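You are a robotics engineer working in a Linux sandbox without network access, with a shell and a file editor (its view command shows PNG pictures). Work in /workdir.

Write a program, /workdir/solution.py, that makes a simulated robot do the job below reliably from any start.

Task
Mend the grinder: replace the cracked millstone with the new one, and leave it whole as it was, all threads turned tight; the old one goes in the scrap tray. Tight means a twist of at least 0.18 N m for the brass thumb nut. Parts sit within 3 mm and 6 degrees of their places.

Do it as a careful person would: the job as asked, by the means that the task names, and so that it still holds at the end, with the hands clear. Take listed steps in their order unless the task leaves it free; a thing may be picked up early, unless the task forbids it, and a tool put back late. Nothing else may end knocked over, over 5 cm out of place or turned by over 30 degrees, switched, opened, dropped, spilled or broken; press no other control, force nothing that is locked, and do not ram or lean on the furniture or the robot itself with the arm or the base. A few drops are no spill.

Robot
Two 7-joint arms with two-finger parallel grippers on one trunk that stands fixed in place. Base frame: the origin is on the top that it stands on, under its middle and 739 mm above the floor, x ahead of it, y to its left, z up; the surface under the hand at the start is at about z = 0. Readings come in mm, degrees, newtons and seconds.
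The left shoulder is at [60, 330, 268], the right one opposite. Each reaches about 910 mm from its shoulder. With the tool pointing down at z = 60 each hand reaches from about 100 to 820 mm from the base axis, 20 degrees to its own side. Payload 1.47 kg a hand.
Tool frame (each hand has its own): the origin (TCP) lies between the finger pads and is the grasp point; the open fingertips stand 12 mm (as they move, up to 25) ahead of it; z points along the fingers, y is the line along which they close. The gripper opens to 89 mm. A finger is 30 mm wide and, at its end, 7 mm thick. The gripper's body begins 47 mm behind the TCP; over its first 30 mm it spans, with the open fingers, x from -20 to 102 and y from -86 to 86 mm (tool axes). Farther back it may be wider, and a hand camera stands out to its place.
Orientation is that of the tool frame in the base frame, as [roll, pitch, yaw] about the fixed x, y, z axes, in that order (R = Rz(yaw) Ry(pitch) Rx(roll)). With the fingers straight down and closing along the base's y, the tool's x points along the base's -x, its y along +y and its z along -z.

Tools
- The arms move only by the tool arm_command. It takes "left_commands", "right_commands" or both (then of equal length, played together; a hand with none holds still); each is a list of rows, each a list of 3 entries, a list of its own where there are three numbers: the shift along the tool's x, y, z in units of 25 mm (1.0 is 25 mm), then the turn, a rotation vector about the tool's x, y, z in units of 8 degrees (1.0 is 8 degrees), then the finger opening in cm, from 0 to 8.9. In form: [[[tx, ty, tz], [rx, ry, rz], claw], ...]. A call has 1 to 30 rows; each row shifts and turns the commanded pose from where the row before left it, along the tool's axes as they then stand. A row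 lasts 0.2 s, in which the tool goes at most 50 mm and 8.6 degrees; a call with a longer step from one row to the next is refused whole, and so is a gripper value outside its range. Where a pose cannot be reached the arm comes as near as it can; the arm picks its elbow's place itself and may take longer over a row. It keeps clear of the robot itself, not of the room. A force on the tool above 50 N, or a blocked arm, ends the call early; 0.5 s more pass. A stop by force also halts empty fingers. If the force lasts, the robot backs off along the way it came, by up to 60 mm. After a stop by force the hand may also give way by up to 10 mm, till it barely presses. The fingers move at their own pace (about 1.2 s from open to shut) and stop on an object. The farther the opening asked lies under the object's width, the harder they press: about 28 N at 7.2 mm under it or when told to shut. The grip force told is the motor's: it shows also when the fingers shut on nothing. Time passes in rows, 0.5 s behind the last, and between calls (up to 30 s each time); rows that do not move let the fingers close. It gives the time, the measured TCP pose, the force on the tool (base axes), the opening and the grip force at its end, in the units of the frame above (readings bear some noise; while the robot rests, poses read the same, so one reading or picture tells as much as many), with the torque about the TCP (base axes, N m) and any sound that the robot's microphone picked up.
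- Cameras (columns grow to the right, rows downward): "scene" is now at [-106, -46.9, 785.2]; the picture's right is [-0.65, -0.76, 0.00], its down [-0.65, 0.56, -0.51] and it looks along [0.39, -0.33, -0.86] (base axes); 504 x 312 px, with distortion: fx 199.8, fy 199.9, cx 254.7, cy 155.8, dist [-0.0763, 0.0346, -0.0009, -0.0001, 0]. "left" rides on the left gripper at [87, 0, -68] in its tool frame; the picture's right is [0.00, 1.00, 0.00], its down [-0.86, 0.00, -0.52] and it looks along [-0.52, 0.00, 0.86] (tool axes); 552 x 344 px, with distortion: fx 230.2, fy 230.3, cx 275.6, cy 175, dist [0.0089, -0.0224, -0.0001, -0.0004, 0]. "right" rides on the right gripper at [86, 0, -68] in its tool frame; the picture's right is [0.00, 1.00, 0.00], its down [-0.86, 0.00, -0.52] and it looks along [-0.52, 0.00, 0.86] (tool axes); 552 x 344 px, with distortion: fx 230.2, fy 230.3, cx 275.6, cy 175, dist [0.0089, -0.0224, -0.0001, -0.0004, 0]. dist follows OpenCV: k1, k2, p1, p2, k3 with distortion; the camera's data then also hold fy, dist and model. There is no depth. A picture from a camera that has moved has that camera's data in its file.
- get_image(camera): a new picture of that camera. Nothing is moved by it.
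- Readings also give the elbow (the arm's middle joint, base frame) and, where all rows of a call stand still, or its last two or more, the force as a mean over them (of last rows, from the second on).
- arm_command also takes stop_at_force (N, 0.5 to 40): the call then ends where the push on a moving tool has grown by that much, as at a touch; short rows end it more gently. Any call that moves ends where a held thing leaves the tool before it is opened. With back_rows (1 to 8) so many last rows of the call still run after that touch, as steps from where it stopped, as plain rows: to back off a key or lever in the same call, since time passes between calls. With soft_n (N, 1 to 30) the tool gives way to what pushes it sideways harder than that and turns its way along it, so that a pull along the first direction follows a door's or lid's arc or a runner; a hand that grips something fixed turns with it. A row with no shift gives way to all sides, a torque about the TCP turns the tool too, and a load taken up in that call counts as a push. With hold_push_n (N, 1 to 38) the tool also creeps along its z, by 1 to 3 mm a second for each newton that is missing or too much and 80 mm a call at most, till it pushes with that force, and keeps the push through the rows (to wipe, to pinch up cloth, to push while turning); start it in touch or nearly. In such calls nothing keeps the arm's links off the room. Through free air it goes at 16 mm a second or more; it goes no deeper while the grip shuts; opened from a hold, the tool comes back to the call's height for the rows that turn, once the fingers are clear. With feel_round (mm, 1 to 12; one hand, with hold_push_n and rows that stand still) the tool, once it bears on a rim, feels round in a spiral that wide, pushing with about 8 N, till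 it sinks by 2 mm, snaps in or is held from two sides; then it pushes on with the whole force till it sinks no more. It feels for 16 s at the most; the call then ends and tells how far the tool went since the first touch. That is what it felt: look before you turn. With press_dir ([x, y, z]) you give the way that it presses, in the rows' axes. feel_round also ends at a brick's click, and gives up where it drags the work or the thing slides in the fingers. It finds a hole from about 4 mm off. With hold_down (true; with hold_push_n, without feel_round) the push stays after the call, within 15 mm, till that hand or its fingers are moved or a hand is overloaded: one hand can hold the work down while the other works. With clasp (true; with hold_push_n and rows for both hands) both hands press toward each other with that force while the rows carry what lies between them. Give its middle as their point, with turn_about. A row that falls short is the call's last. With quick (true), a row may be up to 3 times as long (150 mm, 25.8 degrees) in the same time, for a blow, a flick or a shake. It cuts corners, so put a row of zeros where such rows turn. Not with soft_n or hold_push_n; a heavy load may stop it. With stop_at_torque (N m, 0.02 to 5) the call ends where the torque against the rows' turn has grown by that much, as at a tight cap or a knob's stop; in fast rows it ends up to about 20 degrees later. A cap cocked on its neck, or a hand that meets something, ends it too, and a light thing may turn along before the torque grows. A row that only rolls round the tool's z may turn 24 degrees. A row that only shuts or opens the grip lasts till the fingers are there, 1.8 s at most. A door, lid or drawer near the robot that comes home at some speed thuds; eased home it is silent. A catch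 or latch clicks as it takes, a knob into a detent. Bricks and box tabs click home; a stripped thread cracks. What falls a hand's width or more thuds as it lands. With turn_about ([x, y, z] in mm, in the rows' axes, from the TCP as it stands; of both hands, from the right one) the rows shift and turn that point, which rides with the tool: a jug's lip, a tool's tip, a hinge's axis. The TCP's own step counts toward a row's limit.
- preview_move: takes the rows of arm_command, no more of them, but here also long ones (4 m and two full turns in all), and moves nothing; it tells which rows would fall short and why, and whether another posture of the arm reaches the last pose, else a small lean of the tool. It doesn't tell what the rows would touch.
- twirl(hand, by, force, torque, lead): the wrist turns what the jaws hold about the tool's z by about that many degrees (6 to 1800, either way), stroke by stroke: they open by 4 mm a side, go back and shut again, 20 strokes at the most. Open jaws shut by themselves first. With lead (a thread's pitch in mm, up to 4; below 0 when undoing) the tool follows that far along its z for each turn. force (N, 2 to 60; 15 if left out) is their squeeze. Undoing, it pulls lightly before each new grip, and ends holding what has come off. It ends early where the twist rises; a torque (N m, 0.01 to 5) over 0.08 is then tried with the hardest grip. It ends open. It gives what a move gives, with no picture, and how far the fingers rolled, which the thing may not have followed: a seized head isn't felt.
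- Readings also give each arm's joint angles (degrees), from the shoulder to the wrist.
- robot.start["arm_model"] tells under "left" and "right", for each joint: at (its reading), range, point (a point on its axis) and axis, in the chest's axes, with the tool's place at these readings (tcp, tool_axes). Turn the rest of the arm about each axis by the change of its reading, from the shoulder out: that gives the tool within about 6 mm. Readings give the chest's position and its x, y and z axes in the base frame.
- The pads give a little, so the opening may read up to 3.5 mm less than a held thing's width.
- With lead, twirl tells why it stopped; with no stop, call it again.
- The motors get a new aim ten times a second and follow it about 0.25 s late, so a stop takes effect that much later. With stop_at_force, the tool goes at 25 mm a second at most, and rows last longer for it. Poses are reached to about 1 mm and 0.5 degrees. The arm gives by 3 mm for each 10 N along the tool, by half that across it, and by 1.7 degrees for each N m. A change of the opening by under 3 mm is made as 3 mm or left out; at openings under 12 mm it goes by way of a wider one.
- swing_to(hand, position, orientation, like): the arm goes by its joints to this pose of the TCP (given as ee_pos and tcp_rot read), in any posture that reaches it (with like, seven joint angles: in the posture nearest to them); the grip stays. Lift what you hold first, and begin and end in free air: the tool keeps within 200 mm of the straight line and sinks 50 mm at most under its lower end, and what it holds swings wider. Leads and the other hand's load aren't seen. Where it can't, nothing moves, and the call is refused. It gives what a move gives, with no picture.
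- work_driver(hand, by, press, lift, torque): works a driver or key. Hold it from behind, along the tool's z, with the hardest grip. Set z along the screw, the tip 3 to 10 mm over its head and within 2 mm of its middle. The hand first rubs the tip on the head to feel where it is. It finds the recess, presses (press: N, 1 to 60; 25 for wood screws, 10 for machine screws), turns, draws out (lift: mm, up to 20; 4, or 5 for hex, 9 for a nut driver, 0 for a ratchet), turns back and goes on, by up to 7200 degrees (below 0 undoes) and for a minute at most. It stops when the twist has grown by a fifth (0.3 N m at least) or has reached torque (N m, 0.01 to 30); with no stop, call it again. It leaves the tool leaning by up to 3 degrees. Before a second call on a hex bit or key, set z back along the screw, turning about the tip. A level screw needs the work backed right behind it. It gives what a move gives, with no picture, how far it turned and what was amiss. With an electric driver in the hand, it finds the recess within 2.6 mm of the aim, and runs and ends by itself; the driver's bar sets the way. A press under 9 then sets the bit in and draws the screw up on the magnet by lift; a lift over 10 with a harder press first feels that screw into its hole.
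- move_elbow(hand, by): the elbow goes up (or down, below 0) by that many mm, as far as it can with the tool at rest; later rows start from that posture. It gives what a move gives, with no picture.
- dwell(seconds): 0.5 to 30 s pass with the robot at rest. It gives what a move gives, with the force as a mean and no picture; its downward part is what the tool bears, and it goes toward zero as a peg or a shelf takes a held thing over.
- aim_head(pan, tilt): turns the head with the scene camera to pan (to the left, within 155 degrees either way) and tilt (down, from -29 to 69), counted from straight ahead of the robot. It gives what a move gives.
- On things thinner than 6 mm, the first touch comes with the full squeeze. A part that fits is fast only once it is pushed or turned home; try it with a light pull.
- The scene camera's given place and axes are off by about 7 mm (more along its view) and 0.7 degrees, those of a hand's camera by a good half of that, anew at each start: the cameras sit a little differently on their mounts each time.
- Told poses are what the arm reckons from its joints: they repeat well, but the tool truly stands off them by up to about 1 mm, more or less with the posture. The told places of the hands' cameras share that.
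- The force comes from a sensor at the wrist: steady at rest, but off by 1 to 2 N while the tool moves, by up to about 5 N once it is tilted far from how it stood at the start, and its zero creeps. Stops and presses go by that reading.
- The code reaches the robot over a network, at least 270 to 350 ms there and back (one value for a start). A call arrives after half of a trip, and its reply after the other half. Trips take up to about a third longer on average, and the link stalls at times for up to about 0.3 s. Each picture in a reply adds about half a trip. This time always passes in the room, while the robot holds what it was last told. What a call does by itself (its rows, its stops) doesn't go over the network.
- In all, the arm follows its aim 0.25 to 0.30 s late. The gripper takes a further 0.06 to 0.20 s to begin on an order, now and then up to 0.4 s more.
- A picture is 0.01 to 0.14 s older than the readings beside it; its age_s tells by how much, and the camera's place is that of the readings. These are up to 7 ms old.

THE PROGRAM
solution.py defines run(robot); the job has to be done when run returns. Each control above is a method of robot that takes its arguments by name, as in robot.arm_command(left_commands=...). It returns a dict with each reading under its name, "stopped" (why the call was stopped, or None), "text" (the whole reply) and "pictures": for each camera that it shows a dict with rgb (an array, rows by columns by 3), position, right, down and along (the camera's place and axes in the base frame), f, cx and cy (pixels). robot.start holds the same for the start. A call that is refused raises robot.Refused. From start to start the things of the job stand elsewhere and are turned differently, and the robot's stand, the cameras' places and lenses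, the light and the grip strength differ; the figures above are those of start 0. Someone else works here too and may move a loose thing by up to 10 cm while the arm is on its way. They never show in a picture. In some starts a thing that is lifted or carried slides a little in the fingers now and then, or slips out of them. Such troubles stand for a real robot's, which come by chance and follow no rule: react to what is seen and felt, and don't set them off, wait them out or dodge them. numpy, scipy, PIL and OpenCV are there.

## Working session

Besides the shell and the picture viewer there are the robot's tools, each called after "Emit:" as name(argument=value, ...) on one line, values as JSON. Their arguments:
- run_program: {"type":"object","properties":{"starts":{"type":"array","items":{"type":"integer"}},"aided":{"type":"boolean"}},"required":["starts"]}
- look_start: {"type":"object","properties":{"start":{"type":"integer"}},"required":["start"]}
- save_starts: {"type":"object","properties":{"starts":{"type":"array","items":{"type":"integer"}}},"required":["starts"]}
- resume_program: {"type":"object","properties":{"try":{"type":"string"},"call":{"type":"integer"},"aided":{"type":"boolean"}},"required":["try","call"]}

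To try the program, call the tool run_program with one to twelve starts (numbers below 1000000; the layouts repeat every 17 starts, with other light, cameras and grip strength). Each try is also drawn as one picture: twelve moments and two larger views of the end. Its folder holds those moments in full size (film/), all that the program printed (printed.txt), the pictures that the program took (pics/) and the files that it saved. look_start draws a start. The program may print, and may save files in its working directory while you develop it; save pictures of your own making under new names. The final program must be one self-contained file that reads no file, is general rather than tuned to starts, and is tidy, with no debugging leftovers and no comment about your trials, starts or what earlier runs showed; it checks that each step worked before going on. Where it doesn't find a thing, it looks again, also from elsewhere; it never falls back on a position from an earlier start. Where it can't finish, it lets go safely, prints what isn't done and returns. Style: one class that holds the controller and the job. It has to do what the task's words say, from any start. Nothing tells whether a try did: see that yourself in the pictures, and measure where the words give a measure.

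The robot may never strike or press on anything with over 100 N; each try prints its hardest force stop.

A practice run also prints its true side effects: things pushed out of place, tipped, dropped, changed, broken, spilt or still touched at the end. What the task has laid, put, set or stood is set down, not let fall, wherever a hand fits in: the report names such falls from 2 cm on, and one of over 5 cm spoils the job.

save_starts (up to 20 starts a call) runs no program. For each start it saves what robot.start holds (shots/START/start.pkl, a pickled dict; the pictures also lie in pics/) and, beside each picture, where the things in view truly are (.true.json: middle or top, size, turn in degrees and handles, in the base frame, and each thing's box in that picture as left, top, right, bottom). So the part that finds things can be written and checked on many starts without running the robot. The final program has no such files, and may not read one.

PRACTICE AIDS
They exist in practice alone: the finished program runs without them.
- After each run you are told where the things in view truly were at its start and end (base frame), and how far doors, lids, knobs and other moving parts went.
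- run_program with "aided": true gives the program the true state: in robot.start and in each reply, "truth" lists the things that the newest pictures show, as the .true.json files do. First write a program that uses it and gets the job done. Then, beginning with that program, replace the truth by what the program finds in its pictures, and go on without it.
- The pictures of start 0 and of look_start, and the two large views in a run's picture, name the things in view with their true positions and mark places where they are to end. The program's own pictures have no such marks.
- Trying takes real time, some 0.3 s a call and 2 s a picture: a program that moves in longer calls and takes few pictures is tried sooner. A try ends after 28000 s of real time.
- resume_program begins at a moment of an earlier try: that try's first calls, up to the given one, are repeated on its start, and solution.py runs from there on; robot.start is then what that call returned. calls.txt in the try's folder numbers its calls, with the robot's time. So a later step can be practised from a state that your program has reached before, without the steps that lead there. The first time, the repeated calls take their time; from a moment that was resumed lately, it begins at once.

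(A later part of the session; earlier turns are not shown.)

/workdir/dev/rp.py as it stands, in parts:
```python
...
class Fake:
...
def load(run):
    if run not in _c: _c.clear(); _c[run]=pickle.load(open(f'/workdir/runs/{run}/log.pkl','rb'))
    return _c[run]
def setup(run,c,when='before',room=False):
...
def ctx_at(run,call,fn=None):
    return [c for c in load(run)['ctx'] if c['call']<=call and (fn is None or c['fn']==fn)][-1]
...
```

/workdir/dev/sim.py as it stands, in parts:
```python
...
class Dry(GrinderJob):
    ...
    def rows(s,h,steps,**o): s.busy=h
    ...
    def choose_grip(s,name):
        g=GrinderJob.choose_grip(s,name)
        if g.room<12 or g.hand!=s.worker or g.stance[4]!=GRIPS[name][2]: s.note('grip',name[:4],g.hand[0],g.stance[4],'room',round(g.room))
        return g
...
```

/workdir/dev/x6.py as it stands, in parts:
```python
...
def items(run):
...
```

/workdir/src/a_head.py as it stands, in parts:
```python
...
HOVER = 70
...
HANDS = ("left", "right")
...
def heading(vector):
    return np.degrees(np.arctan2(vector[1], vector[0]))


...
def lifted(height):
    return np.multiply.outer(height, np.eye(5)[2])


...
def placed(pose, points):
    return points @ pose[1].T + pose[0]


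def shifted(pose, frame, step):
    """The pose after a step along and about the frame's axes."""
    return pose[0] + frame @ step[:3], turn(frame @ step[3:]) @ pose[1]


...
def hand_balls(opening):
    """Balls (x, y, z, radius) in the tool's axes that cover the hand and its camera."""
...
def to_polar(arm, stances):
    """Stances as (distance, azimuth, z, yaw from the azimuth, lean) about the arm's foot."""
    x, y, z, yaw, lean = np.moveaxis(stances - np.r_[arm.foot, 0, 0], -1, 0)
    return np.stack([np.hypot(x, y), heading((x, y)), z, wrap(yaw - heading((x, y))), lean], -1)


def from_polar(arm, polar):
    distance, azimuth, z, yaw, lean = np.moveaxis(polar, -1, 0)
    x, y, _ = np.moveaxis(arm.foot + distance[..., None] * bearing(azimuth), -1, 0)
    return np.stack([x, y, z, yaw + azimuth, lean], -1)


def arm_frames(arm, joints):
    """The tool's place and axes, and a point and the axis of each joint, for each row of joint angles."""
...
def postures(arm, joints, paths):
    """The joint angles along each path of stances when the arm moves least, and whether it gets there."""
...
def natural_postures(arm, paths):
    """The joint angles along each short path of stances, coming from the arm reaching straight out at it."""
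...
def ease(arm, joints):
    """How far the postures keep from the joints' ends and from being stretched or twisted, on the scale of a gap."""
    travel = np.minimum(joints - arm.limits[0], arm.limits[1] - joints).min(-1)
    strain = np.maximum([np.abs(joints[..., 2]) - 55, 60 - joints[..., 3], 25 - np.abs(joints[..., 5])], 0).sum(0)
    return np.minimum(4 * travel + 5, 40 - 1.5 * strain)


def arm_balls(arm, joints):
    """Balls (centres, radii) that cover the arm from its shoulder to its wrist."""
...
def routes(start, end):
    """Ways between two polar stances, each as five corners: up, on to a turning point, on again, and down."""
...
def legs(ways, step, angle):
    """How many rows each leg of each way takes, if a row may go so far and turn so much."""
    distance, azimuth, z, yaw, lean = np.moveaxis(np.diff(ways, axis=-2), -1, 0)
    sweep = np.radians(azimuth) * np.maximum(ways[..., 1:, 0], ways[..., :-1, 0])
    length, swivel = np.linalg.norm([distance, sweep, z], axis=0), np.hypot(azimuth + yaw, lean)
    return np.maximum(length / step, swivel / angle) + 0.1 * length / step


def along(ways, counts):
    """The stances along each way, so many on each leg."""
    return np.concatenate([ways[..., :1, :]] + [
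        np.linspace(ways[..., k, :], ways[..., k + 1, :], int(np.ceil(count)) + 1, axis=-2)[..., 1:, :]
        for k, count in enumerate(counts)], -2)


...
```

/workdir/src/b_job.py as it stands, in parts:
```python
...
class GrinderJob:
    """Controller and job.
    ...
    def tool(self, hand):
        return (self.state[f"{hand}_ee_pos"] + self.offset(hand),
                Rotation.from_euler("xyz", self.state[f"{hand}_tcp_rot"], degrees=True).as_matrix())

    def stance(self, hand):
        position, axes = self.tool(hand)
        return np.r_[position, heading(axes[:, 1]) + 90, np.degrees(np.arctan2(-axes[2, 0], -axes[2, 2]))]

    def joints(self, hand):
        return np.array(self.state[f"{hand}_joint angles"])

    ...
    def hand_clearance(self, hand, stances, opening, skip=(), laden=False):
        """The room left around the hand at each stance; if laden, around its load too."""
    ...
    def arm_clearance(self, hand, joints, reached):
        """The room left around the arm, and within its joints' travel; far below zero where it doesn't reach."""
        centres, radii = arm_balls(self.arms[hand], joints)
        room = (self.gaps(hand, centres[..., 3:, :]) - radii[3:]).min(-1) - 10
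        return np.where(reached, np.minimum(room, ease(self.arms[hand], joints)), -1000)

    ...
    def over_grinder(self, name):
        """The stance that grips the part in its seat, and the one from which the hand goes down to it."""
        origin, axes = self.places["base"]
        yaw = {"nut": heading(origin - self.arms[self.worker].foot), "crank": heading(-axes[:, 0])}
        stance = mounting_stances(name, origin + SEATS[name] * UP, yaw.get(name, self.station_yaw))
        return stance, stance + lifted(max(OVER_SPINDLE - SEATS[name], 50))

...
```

```bash
cd /workdir && export OMP_NUM_THREADS=1 OPENBLAS_NUM_THREADS=1 && cat > dev/z9.py <<'E'
exec(open('/workdir/dev/rp.py').read().split("if __name__")[0])
L=load('030_start100')['log']
for k in (0,1,2):
    s=L[k][2]; print(k,s['right_ee_pos'],s['right_tcp_rot'],s['right_joint angles'],s['left_ee_pos'],s['left_tcp_rot'],s['left_joint angles'])
print(L[2][2]['text'][-600:])
j=GrinderJob(Fake(L[0][2])); print(j.arms['right'].foot, j.arms['right'].limits, j.stance('right'), to_polar(j.arms['right'],j.stance('right')))
for r in range(101,112):
    s=load(f'030_start{r}')['log'][0][2]; j=GrinderJob(Fake(s))
    print(r,[ (to_polar(j.arms[h],j.stance(h)).round(),j.joints(h).round()) for h in HANDS[1:]], j.arms['right'].foot)
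E
python dev/z9.py | sed 's/array//g'
```

```text
0 [327.8, -368.5, 479.6] [-180.0, 0.0, 180.0] [77.4, -51.9, -33.2, 99.6, -30.9, 123.1, -142.7] [314.4, -61.6, 399.5] [180.0, 0.0, -180.0] [52.7, -0.4, 4.3, 89.2, 0.0, 91.3, -123.0]
1 [327.8, -368.5, 479.5] [-180.0, 0.0, 180.0] [77.4, -51.9, -33.2, 99.6, -30.9, 123.1, -142.7] [223.2, 78.3, 599.8] [179.8, -30.9, -56.8] [28.8, -40.6, 9.7, 97.2, 16.1, 92.9, -13.8]
2 [337.4, -370.1, 520.3] [-179.9, -10.3, -121.7] [123.3, -57.5, -30.0, 77.0, -48.2, 156.6, -175.4] [223.3, 78.0, 599.6] [179.9, -30.8, -56.9] [28.9, -40.5, 9.7, 97.2, 16.1, 92.9, -13.9]
ight_tcp_rot: [-179.9, -10.3, -121.7]
right_ft_force: [-0.7, -0.2, -1.0]
right_ft_torque: [0.01, -0.09, 0.01]
right_opening: 88.9
right_grasp_force: 0.1
right_joint angles: [123.3, -57.5, -30.0, 77.0, -48.2, 156.6, -175.4]
right_elbow: [203.8, -501.8, 464.1]
right hand out of reach, approached as far as the arm can: row 11 (row 11: the arm would meet the robot's body; short by 3.0 mm and 5.0 degrees)
right joints allow a turn about the tool's z of: [360.0, 0.0]
chest position: [0.0, 0.1, 268.2]
chest axes: [[1.0, 0.0001, 0.0], [-0.0001, 1.0, 0.0], [0.0, 0.0, 1.0]]
head pan, tilt: [-23.1, 61.0]
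[  60.  -329.9    0. ] [[-171. -112. -171.    1. -171.  -91. -171.]
 [ 171.  114.  171.  177.  171.  174.  171.]] [ 327.8 -368.5  479.6  180.    -0. ] [ 270.6   -8.2  479.6 -171.8   -0. ]
101 [(([451.,  55., 374., 125.,  -0.]), ([  51.,   -5.,    4.,   98.,    0.,   86., -125.]))] [  60.  -329.9    0. ]
102 [(([ 355.,  -28.,  443., -152.,   -0.]), ([-64., -22.,  26., 100.,  10., 100., 142.]))] [  59.9 -329.9    0. ]
103 [(([384.,  35., 442., 145.,   0.]), ([  52.,  -15.,  -14.,   96.,   -4.,   98., -142.]))] [  59.9 -330.1    0. ]
104 [(([ 364.,  -19.,  442., -161.,   -0.]), ([-57., -21.,  28.,  99.,  10.,  99., 151.]))] [  60.  -329.9    0. ]
105 [(([ 269.,  -14.,  434., -166.,   -0.]), ([-53., -40.,  21., 113.,  14., 104., 147.]))] [  60.  -329.8    0. ]
106 [(([ 369.,  -26.,  425., -154.,   -0.]), ([-63., -21.,  28., 102.,  10.,  96., 144.]))] [  59.6 -330.1    0. ]
107 [(([ 311.,  -24.,  431., -156.,   -0.]), ([-55., -31.,  20., 110.,  10., 100., 144.]))] [  59.9 -329.8    0. ]
108 [(([ 276.,  -17.,  400., -163.,   -0.]), ([-49., -40.,  19., 120.,  12.,  98., 147.]))] [  60. -330.    0.]
109 [(([ 325.,  -15.,  465., -165.,   -0.]), ([-55., -27.,  26.,  99.,  12., 105., 152.]))] [  60. -330.    0.]
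110 [(([476.,  46., 378., 134.,   0.]), ([  41.,    0.,    4.,   92.,    0.,   88., -134.]))] [  59.9 -329.8    0. ]
111 [(([ 306.,  -25.,  449., -155.,   -0.]), ([-56., -30.,  20., 106.,  10., 103., 143.]))] [  60. -330.    0.]
```

```bash
cd /workdir && export OMP_NUM_THREADS=1 OPENBLAS_NUM_THREADS=1; cat > dev/z10.py <<'E'
exec(open('/workdir/dev/rp.py').read().split("if __name__")[0])
for run,call in (('030_start106',119),('030_start107',133),('030_start111',234)):
    c=ctx_at(run,call); j,v,r=setup(run,c,'after',True); j.state.update({k:v for k,v in load(run)['log'][call if run[-1]=='1' else call-1][2].items() if k!='pictures'})
    hand='right'; arm=j.arms[hand]
    goal=j.over_grinder(j.stack[-1])[1] if run[-1]!='1' else j.choose_grip('hopper').stance+lifted(HOVER)
    print(run,j.stance(hand),j.joints(hand),'goal',goal, to_polar(arm,np.array([j.stance(hand),goal])))
    print(' nat',natural_postures(arm,goal[None,None])[0][0,0],natural_postures(arm,j.stance(hand)[None,None])[0][0,0])
    ways=routes(*to_polar(arm,np.array([j.stance(hand),goal]))); rows=legs(ways,44,6.5)
    for b in rows.sum(1).argsort()[[0,20,60]]:
        p=from_polar(arm,along(ways[[b]],rows[b])); J,ok=postures(arm,j.joints(hand),p)
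        print('  hand',j.hand_clearance(hand,p,89)[0,::2].round(),'\n  arm',j.arm_clearance(hand,J,ok)[0,::2].round(),'ease',ease(arm,J)[0,[0,-1]],J[0,-1])
E
python dev/z10.py; cat dev/sim.py | cut -c1-220
```

```text
030_start106 [369.7 130.3 128.5 101.   39. ] [-96.  -55.7 145.8  60.2   1.1  99.  -45.6] goal [ 202.6 -123.3  282.1   55.3   38. ] [[555.1  56.  128.5  45.   39. ]
 [251.4  55.3 282.1  -0.   38. ]]
 nat [ 55.3 -11.1  -0.  120.8  -0.  108.4  -0. ] [ 65.4  51.4   1.   59.3 -22.3 102.  -33. ]
  hand [58. 83. 91. 84. 53. 57.] 
  arm [-96. -91. -86. -80. -75. -79.] ease [-96.2 -79.2] [-73.8  16.6 134.5 120.6  -5.6 109.   10.5]
  hand [58. 72. 83. 87. 71. 52.] 
  arm [ -96. -100.  -90.  -84.  -78.  -76.] ease [-96.2 -79.3] [-73.9  16.6 134.5 120.6  -5.6 109.   10.5]
  hand [58. 95. 83. 87. 95. 68. 57.] 
  arm [ -96. -109. -111.  -88.  -82.  -76.  -80.] ease [-96.2 -79.5] [-74.1  16.5 134.7 120.6  -5.5 109.   10.4]
030_start107 [340.5 161.4 120.1 120.3  37.9] [-87.2 -50.4 146.3  71.9  -5.2  86.2 -54.4] goal [ 200.9 -123.8  262.6   55.7   38. ] [[565.7  60.3 120.1  60.   37.9]
 [249.7  55.6 262.6   0.1  38. ]]
 nat [ 55.7 -10.9   0.  123.8  -0.  105.1  -0.1] [ 70.9  45.7   1.6  71.  -28.3  90.8 -41.4]
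  hand [48. 67. 74. 77. 71. 44. 42.] 
  arm [-97. -93. -88. -83. -77. -73. -76.] ease [-96.9 -76.5] [-72.   16.8 132.7 123.7  -6.2 105.8  10.7]
  hand [48. 68. 66. 56. 67. 78. 46.] 
  arm [-97. -95. -92. -89. -82. -75. -73.] ease [-96.9 -75.9] [-71.5  17.  132.3 123.7  -6.2 105.8  10.9]
  hand [48. 50. 60. 69. 42. 13. 16. 42.] 
  arm [-97. -93. -89. -84. -78. -73. -74. -76.] ease [-96.9 -76.4] [-71.9  16.9 132.6 123.7  -6.2 105.8  10.8]
030_start111 [ 200.6 -123.6  282.4   55.4   37.6] [-62.   22.1 125.7 120.9  -8.3 109.5  16.1] goal [400.3  99.5 128.9 100.   38. ] [[249.8  55.7 282.4  -0.4  37.6]
 [548.   51.6 128.9  48.4  38. ]]
 nat [ 61.   46.6   1.4  67.5 -23.4  97.1 -34.1] [ 55.7 -11.8  -0.1 121.3   0.1 108.1   0.2]
  hand [57. 50. 61. 74. 86. 58.] 
  arm [-66. -45. -49. -60. -69. -75.] ease [-66.2 -75.1] [-90.5 -56.3 131.8  68.2   9.5  94.2 -53.4]
  hand [57. 29. 22. 67. 70. 65.] 
  arm [-66. -54. -46. -53. -64. -72.] ease [-66.2 -75.3] [-90.6 -56.3 131.9  68.2   9.4  94.2 -53.3]
  hand [ 57.  72.  76. 106. 117.  97.  58.] 
  arm [  -66.   -43.   -50.   -62.   -86. -1000.   -70.] ease [-66.2 -69.9] [-89.  -57.9 128.3  68.1  12.3  94.6 -55. ]
"""Offline kinematic dry run of the whole job: real survey pictures, perfect vision, no physics."""
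import sys,time; sys.path[:0]=['/workdir/dev']
exec(open('/workdir/src/a_head.py').read()+open('/workdir/src/b_job.py').read())
from data import *
np.set_printoptions(precision=1, suppress=True, linewidth=220)
class Fake:
    Refused=ValueError
    def __init__(s,start): s.start=start; s.next=None
    def get_image(s,camera): return s.next
def put(j,h,st,q=None):
    j.state[h+'_ee_pos']=st[:3]-j.offset(h); j.state[h+'_tcp_rot']=Rotation.from_matrix(attitudes(st)).as_euler('xyz',degrees=True)
    j.state[h+'_joint angles']=natural_postures(j.arms[h],st[None,None])[0][0,0] if q is None else q
def job_for(s,cls=GrinderJob):
    l,T=survey(s); r=Fake(l[0][2]); j=cls(r); V=[]
    for t,c,rep in l[1:]:
        if t!='survey': continue
        r.next=rep
        if c!='scene':
            p,R=compose(camera_pose(rep['pictures'][c]),invert(HAND_CAMERA))
            j.state[c+'_ee_pos']=p; j.state[c+'_tcp_rot']=Rotation.from_matrix(R).as_euler('xyz',degrees=True)
            st=j.stance(c); put(j,c,st); j.rests[c]=SimpleNamespace(stance=st,joints=j.joints(c))
        V.append(GrinderJob.look(j,c))
    return j,V,T
class Dry(GrinderJob):
    def note(s,*a): s.out.append(' '.join(str(x) for x in a))
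    def look(s,c): return SimpleNamespace(tints={},load=None)
    def follow(s,h,path,**o):
        s.busy=h; path=np.array(path); P=[s.stance(h)]
        for st in path:
            ch=np.r_[st[:3]-P[-1][:3],wrap(st[3:]-P[-1][3:])]; n=int(max(np.linalg.norm(ch[:3])/44,np.hypot(*ch[3:])/7))+1; P+=list(P[-1]+ch*np.arange(1,n+1)[:,None]/n)
        q,ok=postures(s.arms[h],s.joints(h),np.array(P[1:])[None]); put(s,h,P[-1],q[0,-1]); s.n+=len(P); s.state[h+'_opening']=s.claw[h] or s.opening(h)
        if not ok.all(): s.note('UNREACHED',h,P[-1])
        if q[0,:,3].min()<40: s.note('J4',round(q[0,:,3].min()))
    def rows(s,h,steps,**o): s.busy=h
    def call(s,c,**k):
        if c=='move_elbow': put(s,k['hand'],s.stance(k['hand'])); s.n+=10
    def close_on(s,name,h,pose):
        s.state[h+'_opening']=GRIPS[name][0]; GrinderJob.close_on(s,name,h,pose)
    def unscrew(s,st): s.close_on('nut',s.worker,upright(np.r_[st[:2],211]))
    def screw_down(s): s.approach(); s.tight=True
    def thread_holds(s): return True
    def locate(s,name,v,reach):
        if name in s.moves and reach==1:
            s.true[name]=s.moves.pop(name)(s); s.note('MOVED',name[:4],s.true[name][0],round(tilt_of(s.true[name]))); s.stray(name)
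        return s.places[name]
    def find(s,name,views): s.places[name]=s.true[name]; s.strayed.discard(name); return True
    def locate_base(s,v,h): pass
    def locate_load(s,v): pass
    def locate_top(s,v): s.proud=0; return s.places['base'][0]+SEATS[s.stack[-1]]*UP,s.places['base'][1]
    def feel_in(s,aim): s.follow(s.worker,[aim])
    def inspect(s):
        s.choose_station(); s.travel(s.worker,s.over_grinder('nut')[1]); s.inspected=True
        s.note(s.worker,round(wrap(s.station_yaw-heading(s.places['base'][0]-s.arms[s.worker].foot))))
    def set_down(s,point,yaw):
        name,h=s.held.name,s.held.hand; st=s.load_stances(point,yaw); s.travel(h,st+lifted(HOVER)); s.follow(h,[st]); o,A=s.load_pose()
        s.places[name]=(o,A) if A[2,2]<.98 else upright(np.r_[o[:2],point[2]],heading(A[:,0])); s.let_go(); s.rise(h,st[2]+HOVER); s.marks.append((point,yaw))
        if name==OLD or h!=s.worker or abs(st[4]-GRIPS[name][2])>1: s.note('set',name[:4],h[0],round(st[4]),'tray'*bool(point[2]))
    def choose_grip(s,name):
        g=GrinderJob.choose_grip(s,name)
        if g.room<12 or g.hand!=s.worker or g.stance[4]!=GRIPS[name][2]: s.note('grip',name[:4],g.hand[0],g.stance[4],'room',round(g.room))
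        return g
    def drag(s,name,h,st):
        s.note('drag',name[:4],h[0],st); s.claw[h]=0; s.travel(h,st+lifted(HOVER)); s.follow(h,[st]); sh=DRAG*bearing(st[3]); s.follow(h,[st+np.r_[sh,0,0]]); s.places[name]=(s.places[name][0]+sh,s.places[name][1]); s.ris
    def advance(s):
        try: GrinderJob.advance(s)
        except LookupError as e:
            if 'where it was' not in str(e): s.note('!!',e)
            raise
    def get_ready(s): pass
def draw(j,T=None):
    H=(j.room.gaps<0).sum(-1)*10
    im=np.zeros(H.shape+(3,),np.uint8); im[j.room.margin>0]=(60,80,140); im[H>0]=np.stack([H*0+100,H*.9,H*.9],-1)[H>0]
    im=cv2.resize(im[::-1,::-1],None,fx=2,fy=2,interpolation=0)
    P=lambda x,y:(int((1095-y)/5),int((1095-x)/5))
    n,d=j.room.wall; t=np.array([-n[1],n[0],0]); cv2.line(im,P(*(n*d+900*t)[:2]),P(*(n*d-900*t)[:2]),(0,0,255),1)
    for k,pose in j.first.items():
        for p in placed(pose,hull(SHAPES[k])): cv2.circle(im,P(*p[:2]),0,(0,255,0))
    if T and 'grinder leaflet' in T:
        x=T['grinder leaflet']; b=cv2.boxPoints(((x['centre'][0],x['centre'][1]),tuple(x['size'][:2]),x['yaw'])); cv2.polylines(im,[np.array([P(*p) for p in b])],True,(255,255,255),1)
    for y in (330,-330): cv2.circle(im,P(60,y),10,(255,0,0),1)
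    for p,y in j.marks+[(j.places['base'][0],j.station_yaw or 0)]: cv2.circle(im,P(*p[:2]),4,(255,255,0)); cv2.line(im,P(*p[:2]),P(*(p+80*bearing(y))[:2]),(255,255,0),1)
    return im[40:-40,50:-30]
def save(ims,cols):
    while len(ims)%cols: ims.append(ims[0]*0)
    cv2.imwrite('/workdir/view/b.png',np.vstack([np.hstack(ims[i:i+cols]) for i in range(0,len(ims),cols)]))
def dry(s,moves=None,quiet=False):
    j,V,T=job_for(s,Dry); t0=time.time(); j.out=[]; j.marks=[]; j.n=0; j.moves=moves or {}; j.true={}
    for name,tn in (('base','grinder base'),('tray','tray'),(NEW,NEW)): j.places[name]=upright([*T[tn]['centre'][:2],0],T[tn]['yaw'])
    j.first=dict(j.places); j.map_room(V); j.run()
    print(s,'OK' if j.tight else 'FAIL','|'.join(j.out)[:700],'rows',j.n,f'{time.time()-t0:.0f}s',flush=True)
    return j,T
if __name__=='__main__':
    save([draw(*dry(s)) for s in [int(a) for a in sys.argv[1:]] or range(17)],4)
```

```bash
cd /workdir && export OMP_NUM_THREADS=1 OPENBLAS_NUM_THREADS=1 && cat > dev/z11.py <<'E'
exec(open('/workdir/dev/rp.py').read().split("if __name__")[0])
for r in range(101,112):
    L=load(f'030_start{r}')['log']; out=[]
    for h in HANDS:
        J=np.array([e[2][h+'_joint angles'] if isinstance(e[2],dict) and h+'_joint angles' in e[2] else [np.nan]*7 for e in L])
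        out.append(f"{h[0]} rest {J[2].round()} max|j3| {np.nanmax(abs(J[:,2])):.0f}")
        if r in (106,111) and h=='right':
            last=None
            for k in range(len(L)):
                if not np.isnan(J[k,0]) and (last is None or abs(J[k,2]-last)>12): print('   ',k,L[k][0],J[k].round(),L[k][2][h+'_ee_pos']); last=J[k,2]
    print(r,*out)
E
python dev/z11.py
```

```text
101 l rest [ -5. -39.  -2.  98.  -4.  90.   3.] max|j3| 75 r rest [ 26. -41.  10.  97.  17.  93. -14.] max|j3| 10
102 l rest [ 28. -41.  10.  98.  16.  93. -14.] max|j3| 10 r rest [-24. -39.  -1.  98.  -2.  90.   2.] max|j3| 44
103 l rest [ 11. -39.   5.  97.   8.  91.  -7.] max|j3| 54 r rest [ 20. -40.   5.  98.   8.  91.  -7.] max|j3| 14
104 l rest [ 17. -41.  10.  98.  17.  93. -15.] max|j3| 10 r rest [-16. -39.  -1.  98.  -2.  90.   2.] max|j3| 49
105 l rest [ 28. -41.   9.  98.  16.  92. -14.] max|j3| 9 r rest [ -4. -39.  -4.  98.  -6.  91.   5.] max|j3| 52
    0 start [-63. -21.  28. 102.  10.  96. 144.] [392.1, -491.2, 424.8]
    2 arm_command [-23. -40.  -1.  98.  -2.  90.   1.] [329.7, -461.2, 599.6]
    6 arm_command [ 16. -53.  27. 143.  21.  87. -25.] [196.6, -116.6, 289.8]
    7 move_elbow [ 40. -47.  12. 144.   9.  82. -10.] [197.0, -116.6, 290.0]
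    13 arm_command [ 17. -54.  29. 152.  24.  80.  61.] [202.4, -122.6, 238.6]
    16 arm_command [ 62. -47.  -5. 153.  -4.  74. -86.] [201.4, -123.6, 239.2]
    19 arm_command [ 16. -54.  30. 151.  24.  80.  60.] [202.1, -122.4, 238.8]
    22 arm_command [ 62. -47.  -5. 153.  -4.  74. -86.] [200.5, -122.9, 240.2]
    25 arm_command [ 16. -54.  30. 151.  24.  80.  60.] [203.2, -122.3, 239.8]
    28 arm_command [ 62. -47.  -5. 152.  -4.  74. -86.] [201.3, -123.4, 240.7]
    31 arm_command [ 16. -55.  30. 151.  24.  80.  60.] [202.4, -122.8, 241.0]
    34 arm_command [ 62. -46.  -5. 152.  -4.  74. -86.] [201.6, -123.3, 240.4]
    37 arm_command [ 15. -54.  30. 151.  24.  80.  60.] [203.7, -122.9, 240.3]
    40 arm_command [ 62. -47.  -5. 152.  -4.  74. -86.] [202.0, -123.6, 241.5]
    43 arm_command [ 15. -54.  30. 151.  24.  80.  59.] [202.6, -122.4, 241.5]
    46 arm_command [ 62. -47.  -5. 152.  -4.  74. -86.] [201.8, -123.6, 242.2]
    49 arm_command [ 15. -54.  30. 151.  24.  81.  60.] [202.5, -122.6, 242.4]
    52 arm_command [ 62. -47.  -5. 152.  -4.  74. -86.] [201.6, -123.4, 242.1]
    55 arm_command [ 15. -55.  30. 151.  25.  80.  59.] [202.4, -122.4, 241.8]
    58 arm_command [ 61. -46.  -4. 152.  -3.  75. -86.] [201.8, -123.4, 243.1]
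    61 arm_command [ 15. -54.  30. 151.  24.  81.  59.] [202.8, -122.7, 243.1]
    64 arm_command [ 61. -46.  -4. 152.  -3.  75. -86.] [201.5, -123.4, 243.4]
    67 arm_command [ 15. -55.  30. 151.  24.  81.  59.] [202.8, -122.5, 243.2]
    70 arm_command [ 61. -46.  -4. 152.  -4.  74. -86.] [201.6, -123.3, 243.6]
    73 arm_command [ 15. -54.  30. 150.  24.  81.  60.] [203.0, -122.4, 243.8]
    76 arm_command [ 62. -47.  -4. 152.  -4.  74. -86.] [201.9, -123.3, 243.9]
    79 arm_command [ 15. -54.  30. 150.  24.  81.  60.] [203.0, -122.6, 244.1]
    82 arm_command [ 62. -47.  -5. 152.  -4.  75. -86.] [202.1, -123.1, 244.6]
    98 arm_command [ 57.   8.  16. 131.  -4.  41. -27.] [190.5, 102.0, 96.9]
    112 arm_command [-86. -64. 122.  62.  19. 100. -56.] [369.2, 130.1, 128.3]
    113 move_elbow [-100.  -52.  154.   62.   -4.   97.  -42.] [369.2, 130.3, 128.4]
106 l rest [ 23. -41.  11.  97.  18.  93. -16.] max|j3| 11 r rest [-23. -40.  -1.  98.  -2.  90.   1.] max|j3| 154
107 l rest [ 29. -40.   9.  97.  15.  93. -13.] max|j3| 9 r rest [-11. -40.  -5.  98.  -7.  91.   6.] max|j3| 163
108 l rest [ 15. -41.  11.  97.  18.  94. -15.] max|j3| 11 r rest [ -2. -40.  -5.  98.  -8.  91.   7.] max|j3| 41
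109 l rest [ 24. -41.  10.  97.  16.  93. -14.] max|j3| 10 r rest [-10. -39.  -2.  98.  -3.  90.   2.] max|j3| 47
110 l rest [  1. -40.  -0.  98.  -1.  90.   1.] max|j3| 58 r rest [  41.    0.    4.   92.    0.   88. -134.] max|j3| 10
    0 start [-56. -30.  20. 106.  10. 103. 143.] [338.1, -457.3, 448.9]
    2 arm_command [-12. -40.  -5.  98.  -7.  91.   6.] [332.4, -454.9, 599.9]
    6 arm_command [ 24. -49.  21. 143.  16.  84. -18.] [210.0, -121.5, 286.7]
    7 move_elbow [ 52. -45.   2. 144.   1.  81.  -2.] [210.4, -121.2, 287.5]
    13 arm_command [ 25. -51.  23. 152.  18.  77.  66.] [201.9, -123.8, 239.1]
    16 arm_command [ 71. -48. -12. 153.  -9.  74. -81.] [201.9, -124.0, 238.3]
    19 arm_command [ 24. -51.  24. 152.  19.  78.  66.] [200.7, -123.3, 238.2]
    22 arm_command [ 70. -48. -11. 153.  -9.  74. -81.] [201.4, -123.5, 240.0]
    25 arm_command [ 23. -52.  25. 152.  20.  78.  65.] [200.9, -123.6, 240.0]
    28 arm_command [ 69. -47. -10. 152.  -8.  75. -82.] [202.3, -124.1, 240.2]
    31 arm_command [ 23. -52.  25. 152.  20.  78.  64.] [201.6, -122.9, 240.3]
    34 arm_command [ 69. -48. -10. 153.  -8.  74. -82.] [202.4, -124.2, 240.2]
    37 arm_command [ 22. -52.  26. 152.  20.  78.  64.] [201.0, -122.9, 240.5]
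    40 arm_command [ 69. -47. -10. 152.  -8.  75. -82.] [201.7, -123.5, 240.9]
    43 arm_command [ 22. -52.  26. 152.  20.  79.  64.] [200.8, -123.3, 241.4]
    46 arm_command [ 68. -47. -10. 152.  -8.  74. -82.] [201.1, -123.4, 241.1]
    49 arm_command [ 22. -52.  26. 151.  20.  79.  64.] [201.3, -123.0, 241.6]
    52 arm_command [ 68. -47. -10. 152.  -8.  75. -83.] [201.7, -123.5, 241.9]
    55 arm_command [ 22. -52.  26. 151.  21.  79.  63.] [201.3, -123.3, 242.1]
    58 arm_command [ 68. -47. -10. 152.  -7.  75. -83.] [201.8, -123.6, 242.6]
    61 arm_command [ 21. -53.  26. 151.  21.  79.  63.] [201.5, -123.5, 242.3]
    64 arm_command [ 68. -47. -10. 152.  -7.  75. -83.] [201.7, -123.8, 243.3]
    67 arm_command [ 21. -52.  26. 151.  21.  79.  63.] [201.0, -123.5, 243.8]
    70 arm_command [ 68. -47.  -9. 152.  -8.  75. -83.] [201.7, -123.8, 243.1]
    73 arm_command [ 21. -52.  26. 151.  21.  79.  63.] [200.9, -122.8, 242.8]
    76 arm_command [ 68. -47. -10. 152.  -7.  75. -83.] [201.4, -123.5, 244.5]
    79 arm_command [ 21. -53.  26. 151.  21.  79.  63.] [201.3, -124.3, 244.8]
    82 arm_command [ 67. -47.  -9. 152.  -7.  75. -83.] [201.9, -123.4, 244.1]
    85 arm_command [ 21. -52.  26. 151.  21.  79.  63.] [201.5, -122.6, 243.9]
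    88 arm_command [ 68. -47. -10. 152.  -7.  75. -83.] [201.4, -123.7, 245.0]
    104 arm_command [ 65.   8.   8. 132.  -2.  41. -29.] [191.3, 102.0, 98.0]
    146 arm_command [ 34. -12. -21. 110.  -2. 118.   4.] [312.1, -282.6, 344.5]
    155 arm_command [ 45. -12.  10. 123.   1. 106.  -3.] [201.3, -126.0, 270.8]
    162 arm_command [ 15.  12. -21. 126.   6.  81.  -1.] [366.8, -351.7, 108.3]
    169 arm_command [ 22. -24.   8. 165.   5.  40.  56.] [305.4, -194.3, 93.6]
    175 arm_command [-17.  -3. -20. 145.  -1.  38.  61.] [370.1, -560.8, 94.7]
    189 arm_command [ 26. -12.  28. 123.   2. 106.  -5.] [202.5, -121.8, 265.1]
    199 arm_command [-13.  43.  -7.  77.   5.  98.  -1.] [521.3, -469.6, 99.5]
    207 arm_command [ 25. -12.  28. 124.   3. 105.  -5.] [203.0, -122.9, 262.4]
    223 arm_command [-19.  77. 118. 116. -28. 129.  67.] [199.5, -123.2, 282.0]
    242 move_elbow [-96. -16. 154. 124. -52.  33. -77.] [400.6, 100.0, 129.2]
    248 arm_command [-124.  -38.  135.   94.   -9.   73.  -64.] [590.5, -253.4, 151.0]
    249 arm_command [-116.   -5.   99.  137.  -29.   68.  -41.] [342.0, -529.5, 130.1]
    255 arm_command [-147.   45.  163.   96.  -33.  101.   28.] [333.3, -454.6, 599.9]
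111 l rest [ 25. -41.  10.  97.  17.  93. -15.] max|j3| 11 r rest [-12. -40.  -5.  98.  -7.  91.   6.] max|j3| 163
```

```bash
cd /workdir && export OMP_NUM_THREADS=1 OPENBLAS_NUM_THREADS=1 && cat > dev/z12.py <<'E'
exec(open('/workdir/dev/rp.py').read().split("if __name__")[0])
def detail(run,k,h='right'):
    L=load(run)['log']; j=GrinderJob(Fake(L[0][2])); arm=j.arms[h]
    b=k-1
    while L[b][0]=='get_image': b-=1
    j.state.update(L[b][2]); pose=j.tool(h); P=[]
    for s,rv,_ in L[k][1][h+'_commands']:
        pose=shifted(pose,pose[1],np.r_[np.array(s)*25,np.array(rv)*8]); P.append(np.r_[pose[0],heading(pose[1][:,1])+90,np.degrees(np.arctan2(-pose[1][2,0],-pose[1][2,2]))])
    P=np.array(P); J,ok=postures(arm,j.joints(h),P[None])
    print(run,k,'from',j.stance(h),j.joints(h),'dt',L[k][2]['time_s']-L[b][2]['time_s'],len(P),'other',j.joints(HANDS[h=='left']),j.stance(HANDS[h=='left']))
    for p,q in list(zip(P,J[0]))[::3]+[(P[-1],J[0,-1])]: print('  ',p,q,arm_frames(arm,q[None])[2][0,3])
    print('  got',L[k][2][h+'_joint angles'],L[k][2][h+'_elbow'],[l for l in L[k][2]['text'].split('\n') if l and not l.startswith(('left_','right_','chest','head','time','truth'))])
if __name__=='__main__':
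    detail('030_start106',112); detail('030_start111',223)
    L=load('030_start107')['log']
    k=[k for k,e in enumerate(L) if isinstance(e[2],dict) and abs(e[2].get('right_joint angles',[0]*7)[2])>80][0]; detail('030_start107',k)
E
python dev/z12.py
```

```text
030_start106 112 from [ 202.4 -123.4  293.    55.    37.7] [ 43.6 -11.9  10.6 119.5   1.2 109.9  -1.8] dt 8.800000000000011 22 other [ 23.4 -41.   10.7  97.2  17.8  93.3 -15.5] [233.8  85.2 600.2 -54.6 -31. ]
   [ 202.4 -123.4  293.    55.    37.7] [ 43.6 -11.9  10.6 119.4   1.1 110.   -1.8] [  45.9 -329.9  565.2]
   [ 215.1 -104.   307.    72.2   37.7] [ 47.3  -8.5  13.5 113.9  -5.8 111.3 -12.5] [  55.4 -316.6  565.2]
   [227.8 -84.5 320.9  89.3  37.7] [ 50.5  -7.   16.1 110.5 -13.  110.9 -24.3] [  57.5 -309.9  564.8]
   [246.5 -56.  314.8 100.7  37.7] [ 52.2  -3.4  17.6 108.2 -18.4 107.5 -31.7] [  67.2 -294.6  563.3]
   [277.6  -9.6 268.4 100.8  37.7] [ 52.3   8.5  17.5 102.2 -21.1 102.8 -29. ] [ 103.9 -247.1  550.3]
   [308.5  36.8 222.1 100.9  37.7] [ 53.2  21.2  16.9  93.  -24.2 100.3 -27.2] [ 138.9 -198.7  523. ]
   [339.3  83.4 175.8 100.9  37.7] [ 55.1  34.8  15.5  80.1 -27.2 100.  -26.9] [ 167.5 -150.8  479.6]
   [370.  130.  129.4 101.   37.7] [ 58.1  50.8  13.5  60.8 -29.6 102.6 -29. ] [ 186.2 -103.5  413.7]
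   [370.  130.  129.4 101.   37.7] [ 58.1  50.8  13.5  60.8 -29.6 102.6 -29. ] [ 186.2 -103.5  413.7]
  got [-85.5, -63.5, 122.5, 61.8, 19.4, 99.6, -55.6] [83.1, -52.9, 374.2] ["right joints allow a turn about the tool's z of: [250.0, -130.0]"]
030_start111 223 from [280.5 159.6 120.5 100.2  37.9] [ 59.6  52.8  25.3  61.  -31.9 106.7 -16.9] dt 7.199999999999932 21 other [ 25.3 -41.   10.5  97.2  17.4  93.2 -15.2] [227.7  81.8 600.5 -55.9 -31.1]
   [280.5 159.6 120.5 100.2  37.9] [ 59.7  52.7  25.3  61.1 -32.  106.6 -16.8] [172.9 -92.5 407.6]
   [267.5 106.4 168.9  99.   37.9] [ 53.   37.4  28.3  79.7 -28.  104.  -14.9] [ 169.5 -143.6  472.6]
   [252.4  53.9 217.3  97.8  37.9] [ 47.7  23.7  30.4  92.2 -23.3 104.  -16.1] [ 147.5 -194.3  518. ]
   [235.2   2.3 265.7  96.6  37.9] [ 43.7  10.3  31.4 101.1 -18.3 106.  -19.5] [ 111.  -243.4  548.1]
   [216.  -48.5 314.1  95.4  37.9] [ 41.4  -2.5  30.6 106.8 -14.  110.2 -24.6] [  66.6 -288.6  562.6]
   [208.1 -82.1 316.6  83.8  37.9] [ 38.5  -7.5  27.8 110.8  -8.5 111.8 -19.4] [  51.  -305.9  564.5]
   [ 205.1 -107.   296.3   67.    37.9] [ 34.6 -10.   24.2 116.4  -2.1 110.1  -9.9] [  44.9 -314.3  564.8]
   [ 202.2 -123.3  282.7   55.7   37.9] [ 31.9 -12.3  21.6 120.9   2.1 108.5  -4.2] [  37.3 -321.4  564.6]
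  got [-19.4, 77.1, 118.0, 116.4, -28.3, 129.2, 67.0] [340.2, -380.2, 357.1] ["right joints allow a turn about the tool's z of: [160.0, -300.0]"]
030_start107 126 from [ 201.5 -124.4  284.    55.7   38. ] [ 48.8 -11.6   6.2 120.9   0.6 108.7  -1.4] dt 10.0 24 other [ 28.8 -40.4   9.3  97.2  15.1  92.7 -13.1] [229.9  82.7 600.3 -55.3 -30.9]
   [ 201.5 -124.4  284.    55.7   38. ] [ 48.8 -11.7   6.2 120.9   0.5 108.7  -1.3] [  50.4 -332.1  565.5]
   [ 190.9 -130.8  329.6   71.8   38.1] [ 52.8 -15.1   9.  116.7  -5.  115.5 -11.8] [  37.7 -345.6  564.4]
   [ 180.7 -137.5  375.3   88.    38.1] [ 57.2 -18.8  11.4 112.9 -10.8 121.1 -23.7] [  26.6 -362.5  561.9]
   [210.6 -85.9 330.2  93.7  38.1] [ 58.   -9.1  12.3 111.4 -13.7 112.4 -25.3] [  52.7 -320.3  565.4]
   [239.7 -33.9 285.1  99.4  38.1] [ 58.6   1.5  13.1 107.5 -17.5 105.2 -26.9] [  80.5 -273.3  559.5]
   [268.1  18.6 240.1 105.   38.2] [ 59.4  12.9  13.6 101.2 -22.1  99.7 -28.6] [ 107.8 -224.5  542.2]
   [295.6  71.5 195.  110.7  38.2] [ 60.8  24.7  13.5  92.4 -27.1  96.  -31. ] [ 131.8 -176.3  512.7]
   [322.4 124.9 150.  116.4  38.2] [ 62.7  37.3  12.9  80.6 -31.9  93.9 -34.6] [ 149.8 -130.4  469.9]
   [339.8 160.7 119.9 120.2  38.2] [ 64.4  46.5  12.1  70.5 -34.8  93.5 -38. ] [ 157.3 -101.5  432.4]
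  got [-72.0, -66.2, 114.1, 71.2, 22.3, 89.3, -69.8] [20.1, -52.0, 367.0] ["right joints allow a turn about the tool's z of: [0.0, -120.0]"]
```

```bash
cd /workdir && export OMP_NUM_THREADS=1 OPENBLAS_NUM_THREADS=1 && cat > dev/z13.py <<'E'
exec(open('/workdir/dev/rp.py').read().split("if __name__")[0])
import glob,os
def path_of(j,L,k,h):
    b=k-1
    while L[b][0]=='get_image' or not isinstance(L[b][2],dict): b-=1
    j.state.update(L[b][2]); pose=j.tool(h); P=[]
    for s,rv,_ in L[k][1][h+'_commands']:
        pose=shifted(pose,pose[1],np.r_[np.array(s)*25,np.array(rv)*8]); P.append(np.r_[pose[0],heading(pose[1][:,1])+90,np.degrees(np.arctan2(-pose[1][2,0],-pose[1][2,2]))])
    return np.array(P),L[k][2]['time_s']-L[b][2]['time_s']
rows=[]
for d in sorted(glob.glob('/workdir/runs/0[23]*')):
    run=os.path.basename(d)
    if run<'024' or not os.path.exists(d+'/log.pkl'): continue
    L=load(run)['log']; j=GrinderJob(Fake(L[0][2]))
    for k,e in enumerate(L):
        if e[0]!='arm_command' or not isinstance(e[2],dict) or k<3 or len(e[1])>1 or e[2]['stopped']: continue
        h=list(e[1])[0].split('_')[0]
        if np.abs([r[0] for r in e[1][h+'_commands']]).sum()<4: continue
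        P,dt=path_of(j,L,k,h); arm=j.arms[h]; J,ok=postures(arm,j.joints(h),P[None]); o=HANDS[h=='left']
        c,r=arm_balls(arm,J[0]); c2,r2=arm_balls(j.arms[o],j.joints(o)); b=hand_balls(89)[-9:]
        c2=np.vstack([c2,placed(j.tool(o),b[:,:3])]); r2=np.r_[r2,b[:,3]]
        gap=(np.linalg.norm(c[:,3:,None]-c2,axis=-1)-r[3:,None]-r2).min()
        head=np.outer(np.linspace(0.1,1,14),L[0][2]['pictures']['scene']['position'])
        hg=(np.linalg.norm(c[:,3:,None]-head,axis=-1)-r[3:,None]-45).min()
        el=np.linalg.norm(arm_frames(arm,J[0,-1:])[2][0,3]-arm_frames(arm,np.array([e[2][h+'_joint angles']]))[2][0,3])
        rows.append((run,k,h,len(P),dt,gap,hg,el,np.abs(J[0,:,1]).min(),np.abs(J[0,-1]-e[2][h+'_joint angles']).max(),j.joints(h)[2],J[0,:,3].min()))
pickle.dump(rows,open('/tmp/rows.pkl','wb'))
print(len(rows))
for r in rows:
    if r[9]>50: print(r[0],r[1],r[2][0],'n',r[3],'dt %.1f other %.0f head %.0f elbow err %.0f min|j2| %.0f jerr %.0f j3 %.0f j4 %.0f'%r[4:])
G=np.array([r[4:] for r in rows])
for lo,hi in ((-99,20),(20,40),(40,60),(60,80),(80,120),(120,999)):
    m=(G[:,1]>=lo)&(G[:,1]<hi); print('other gap',lo,hi,m.sum(),(G[m,5]>50).sum())
for lo,hi in ((-99,20),(20,40),(40,60),(60,80),(80,120),(120,999)):
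    m=(G[:,2]>=lo)&(G[:,2]<hi); print('head gap',lo,hi,m.sum(),(G[m,5]>50).sum())
E
python dev/z13.py
```

```text
Traceback (most recent call last):
  File "/workdir/dev/z13.py", line 14, in <module>
    L=load(run)['log']; j=GrinderJob(Fake(L[0][2]))
      ~~~~^^^^^
  File "<string>", line 12, in load
EOFError: Ran out of input
```

```bash
cd /workdir && export OMP_NUM_THREADS=1 OPENBLAS_NUM_THREADS=1 && sed -i "s|if run<'024' or not os.path.exists(d+'/log.pkl'): continue|if run<'024' or not os.path.exists(d+'/log.pkl') or os.path.getsize(d+'/log.pkl')<1000: continue|" dev/z13.py && python dev/z13.py
```

```text
Traceback (most recent call last):
  File "/workdir/dev/z13.py", line 14, in <module>
    L=load(run)['log']; j=GrinderJob(Fake(L[0][2]))
      ~~~~^^^^^
  File "<string>", line 12, in load
EOFError: Ran out of input
```

```bash
cd /workdir && export OMP_NUM_THREADS=1 OPENBLAS_NUM_THREADS=1 && ls -la runs/0[23]*/log.pkl | awk '{print $5,$9}' | sort -n | head -3; python - <<'E'
s=open('/workdir/dev/z13.py').read()
s=s.replace("    L=load(run)['log']; j=","    try: L=load(run)['log']\n    except Exception: print('bad',run); continue\n    j=")
open('/workdir/dev/z13.py','w').write(s)
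E
python dev/z13.py
```

```text
3261196 runs/024_start26/log.pkl
3333007 runs/030_start100/log.pkl
10095152 runs/030_start106/log.pkl
bad 026_start5
1086
029_start14 235 r n 20 dt 6.4 other 335 head 161 elbow err 201 min|j2| 0 jerr 189 j3 -86 j4 48
030_start106 112 r n 22 dt 8.8 other 67 head 116 elbow err 122 min|j2| 0 jerr 144 j3 11 j4 61
030_start107 126 r n 24 dt 10.0 other 76 head 115 elbow err 160 min|j2| 2 jerr 136 j3 6 j4 70
030_start111 223 r n 21 dt 7.2 other 66 head 111 elbow err 371 min|j2| 2 jerr 96 j3 25 j4 61
030_start111 241 r n 25 dt 7.5 other 120 head 101 elbow err 203 min|j2| 9 jerr 70 j3 126 j4 120
other gap -99 20 0 0
other gap 20 40 0 0
other gap 40 60 9 0
other gap 60 80 40 3
other gap 80 120 186 0
other gap 120 999 851 2
head gap -99 20 2 0
head gap 20 40 11 0
head gap 40 60 12 0
head gap 60 80 6 0
head gap 80 120 136 4
head gap 120 999 919 1
```

Emit:
save_starts(starts=[200,201,202,203,204,205,206,207,208,209,210,211,212,213,214,215,216,217,218,219])

```text
shots/200: start.pkl, pics/000_scene.true.json, pics/000_right.true.json, pics/000_left.true.json
shots/201: start.pkl, pics/000_scene.true.json, pics/000_right.true.json, pics/000_left.true.json
shots/202: start.pkl, pics/000_scene.true.json, pics/000_right.true.json, pics/000_left.true.json
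shots/203: start.pkl, pics/000_scene.true.json, pics/000_right.true.json, pics/000_left.true.json
shots/204: start.pkl, pics/000_scene.true.json, pics/000_right.true.json, pics/000_left.true.json
shots/205: start.pkl, pics/000_scene.true.json, pics/000_right.true.json, pics/000_left.true.json
shots/206: start.pkl, pics/000_scene.true.json, pics/000_right.true.json, pics/000_left.true.json
shots/207: start.pkl, pics/000_scene.true.json, pics/000_right.true.json, pics/000_left.true.json
shots/208: start.pkl, pics/000_scene.true.json, pics/000_right.true.json, pics/000_left.true.json
shots/209: start.pkl, pics/000_scene.true.json, pics/000_right.true.json, pics/000_left.true.json
shots/210: start.pkl, pics/000_scene.true.json, pics/000_right.true.json, pics/000_left.true.json
shots/211: start.pkl, pics/000_scene.true.json, pics/000_right.true.json, pics/000_left.true.json
shots/212: start.pkl, pics/000_scene.true.json, pics/000_right.true.json, pics/000_left.true.json
shots/213: start.pkl, pics/000_scene.true.json, pics/000_right.true.json, pics/000_left.true.json
shots/214: start.pkl, pics/000_scene.true.json, pics/000_right.true.json, pics/000_left.true.json
shots/215: start.pkl, pics/000_scene.true.json, pics/000_right.true.json, pics/000_left.true.json
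shots/216: start.pkl, pics/000_scene.true.json, pics/000_right.true.json, pics/000_left.true.json
shots/217: start.pkl, pics/000_scene.true.json, pics/000_right.true.json, pics/000_left.true.json
shots/218: start.pkl, pics/000_scene.true.json, pics/000_right.true.json, pics/000_left.true.json
shots/219: start.pkl, pics/000_scene.true.json, pics/000_right.true.json, pics/000_left.true.json
```

Emit:
save_starts(starts=[220,221,222,223,224,225,226,227,228,229,230,231,232,233,234,235,236,237,238,239])

```text
shots/220: start.pkl, pics/000_scene.true.json, pics/000_right.true.json, pics/000_left.true.json
shots/221: start.pkl, pics/000_scene.true.json, pics/000_right.true.json, pics/000_left.true.json
shots/222: start.pkl, pics/000_scene.true.json, pics/000_right.true.json, pics/000_left.true.json
shots/223: start.pkl, pics/000_scene.true.json, pics/000_right.true.json, pics/000_left.true.json
shots/224: start.pkl, pics/000_scene.true.json, pics/000_right.true.json, pics/000_left.true.json
shots/225: start.pkl, pics/000_scene.true.json, pics/000_right.true.json, pics/000_left.true.json
shots/226: start.pkl, pics/000_scene.true.json, pics/000_right.true.json, pics/000_left.true.json
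shots/227: start.pkl, pics/000_scene.true.json, pics/000_right.true.json, pics/000_left.true.json
shots/228: start.pkl, pics/000_scene.true.json, pics/000_right.true.json, pics/000_left.true.json
shots/229: start.pkl, pics/000_scene.true.json, pics/000_right.true.json, pics/000_left.true.json
shots/230: start.pkl, pics/000_scene.true.json, pics/000_right.true.json, pics/000_left.true.json
shots/231: start.pkl, pics/000_scene.true.json, pics/000_right.true.json, pics/000_left.true.json
shots/232: start.pkl, pics/000_scene.true.json, pics/000_right.true.json, pics/000_left.true.json
shots/233: start.pkl, pics/000_scene.true.json, pics/000_right.true.json, pics/000_left.true.json
shots/234: start.pkl, pics/000_scene.true.json, pics/000_right.true.json, pics/000_left.true.json
shots/235: start.pkl, pics/000_scene.true.json, pics/000_right.true.json, pics/000_left.true.json
shots/236: start.pkl, pics/000_scene.true.json, pics/000_right.true.json, pics/000_left.true.json
shots/237: start.pkl, pics/000_scene.true.json, pics/000_right.true.json, pics/000_left.true.json
shots/238: start.pkl, pics/000_scene.true.json, pics/000_right.true.json, pics/000_left.true.json
shots/239: start.pkl, pics/000_scene.true.json, pics/000_right.true.json, pics/000_left.true.json
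```

Emit:
save_starts(starts=[240,241,242,243,244,245,246,247,248,249,250,251,252,253,254,255,256,257,258,259])

```text
shots/240: start.pkl, pics/000_scene.true.json, pics/000_right.true.json, pics/000_left.true.json
shots/241: start.pkl, pics/000_scene.true.json, pics/000_right.true.json, pics/000_left.true.json
shots/242: start.pkl, pics/000_scene.true.json, pics/000_right.true.json, pics/000_left.true.json
shots/243: start.pkl, pics/000_scene.true.json, pics/000_right.true.json, pics/000_left.true.json
shots/244: start.pkl, pics/000_scene.true.json, pics/000_right.true.json, pics/000_left.true.json
shots/245: start.pkl, pics/000_scene.true.json, pics/000_right.true.json, pics/000_left.true.json
shots/246: start.pkl, pics/000_scene.true.json, pics/000_right.true.json, pics/000_left.true.json
shots/247: start.pkl, pics/000_scene.true.json, pics/000_right.true.json, pics/000_left.true.json
shots/248: start.pkl, pics/000_scene.true.json, pics/000_right.true.json, pics/000_left.true.json
shots/249: start.pkl, pics/000_scene.true.json, pics/000_right.true.json, pics/000_left.true.json
shots/250: start.pkl, pics/000_scene.true.json, pics/000_right.true.json, pics/000_left.true.json
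shots/251: start.pkl, pics/000_scene.true.json, pics/000_right.true.json, pics/000_left.true.json
shots/252: start.pkl, pics/000_scene.true.json, pics/000_right.true.json, pics/000_left.true.json
shots/253: start.pkl, pics/000_scene.true.json, pics/000_right.true.json, pics/000_left.true.json
shots/254: start.pkl, pics/000_scene.true.json, pics/000_right.true.json, pics/000_left.true.json
shots/255: start.pkl, pics/000_scene.true.json, pics/000_right.true.json, pics/000_left.true.json
shots/256: start.pkl, pics/000_scene.true.json, pics/000_right.true.json, pics/000_left.true.json
shots/257: start.pkl, pics/000_scene.true.json, pics/000_right.true.json, pics/000_left.true.json
shots/258: start.pkl, pics/000_scene.true.json, pics/000_right.true.json, pics/000_left.true.json
shots/259: start.pkl, pics/000_scene.true.json, pics/000_right.true.json, pics/000_left.true.json
```

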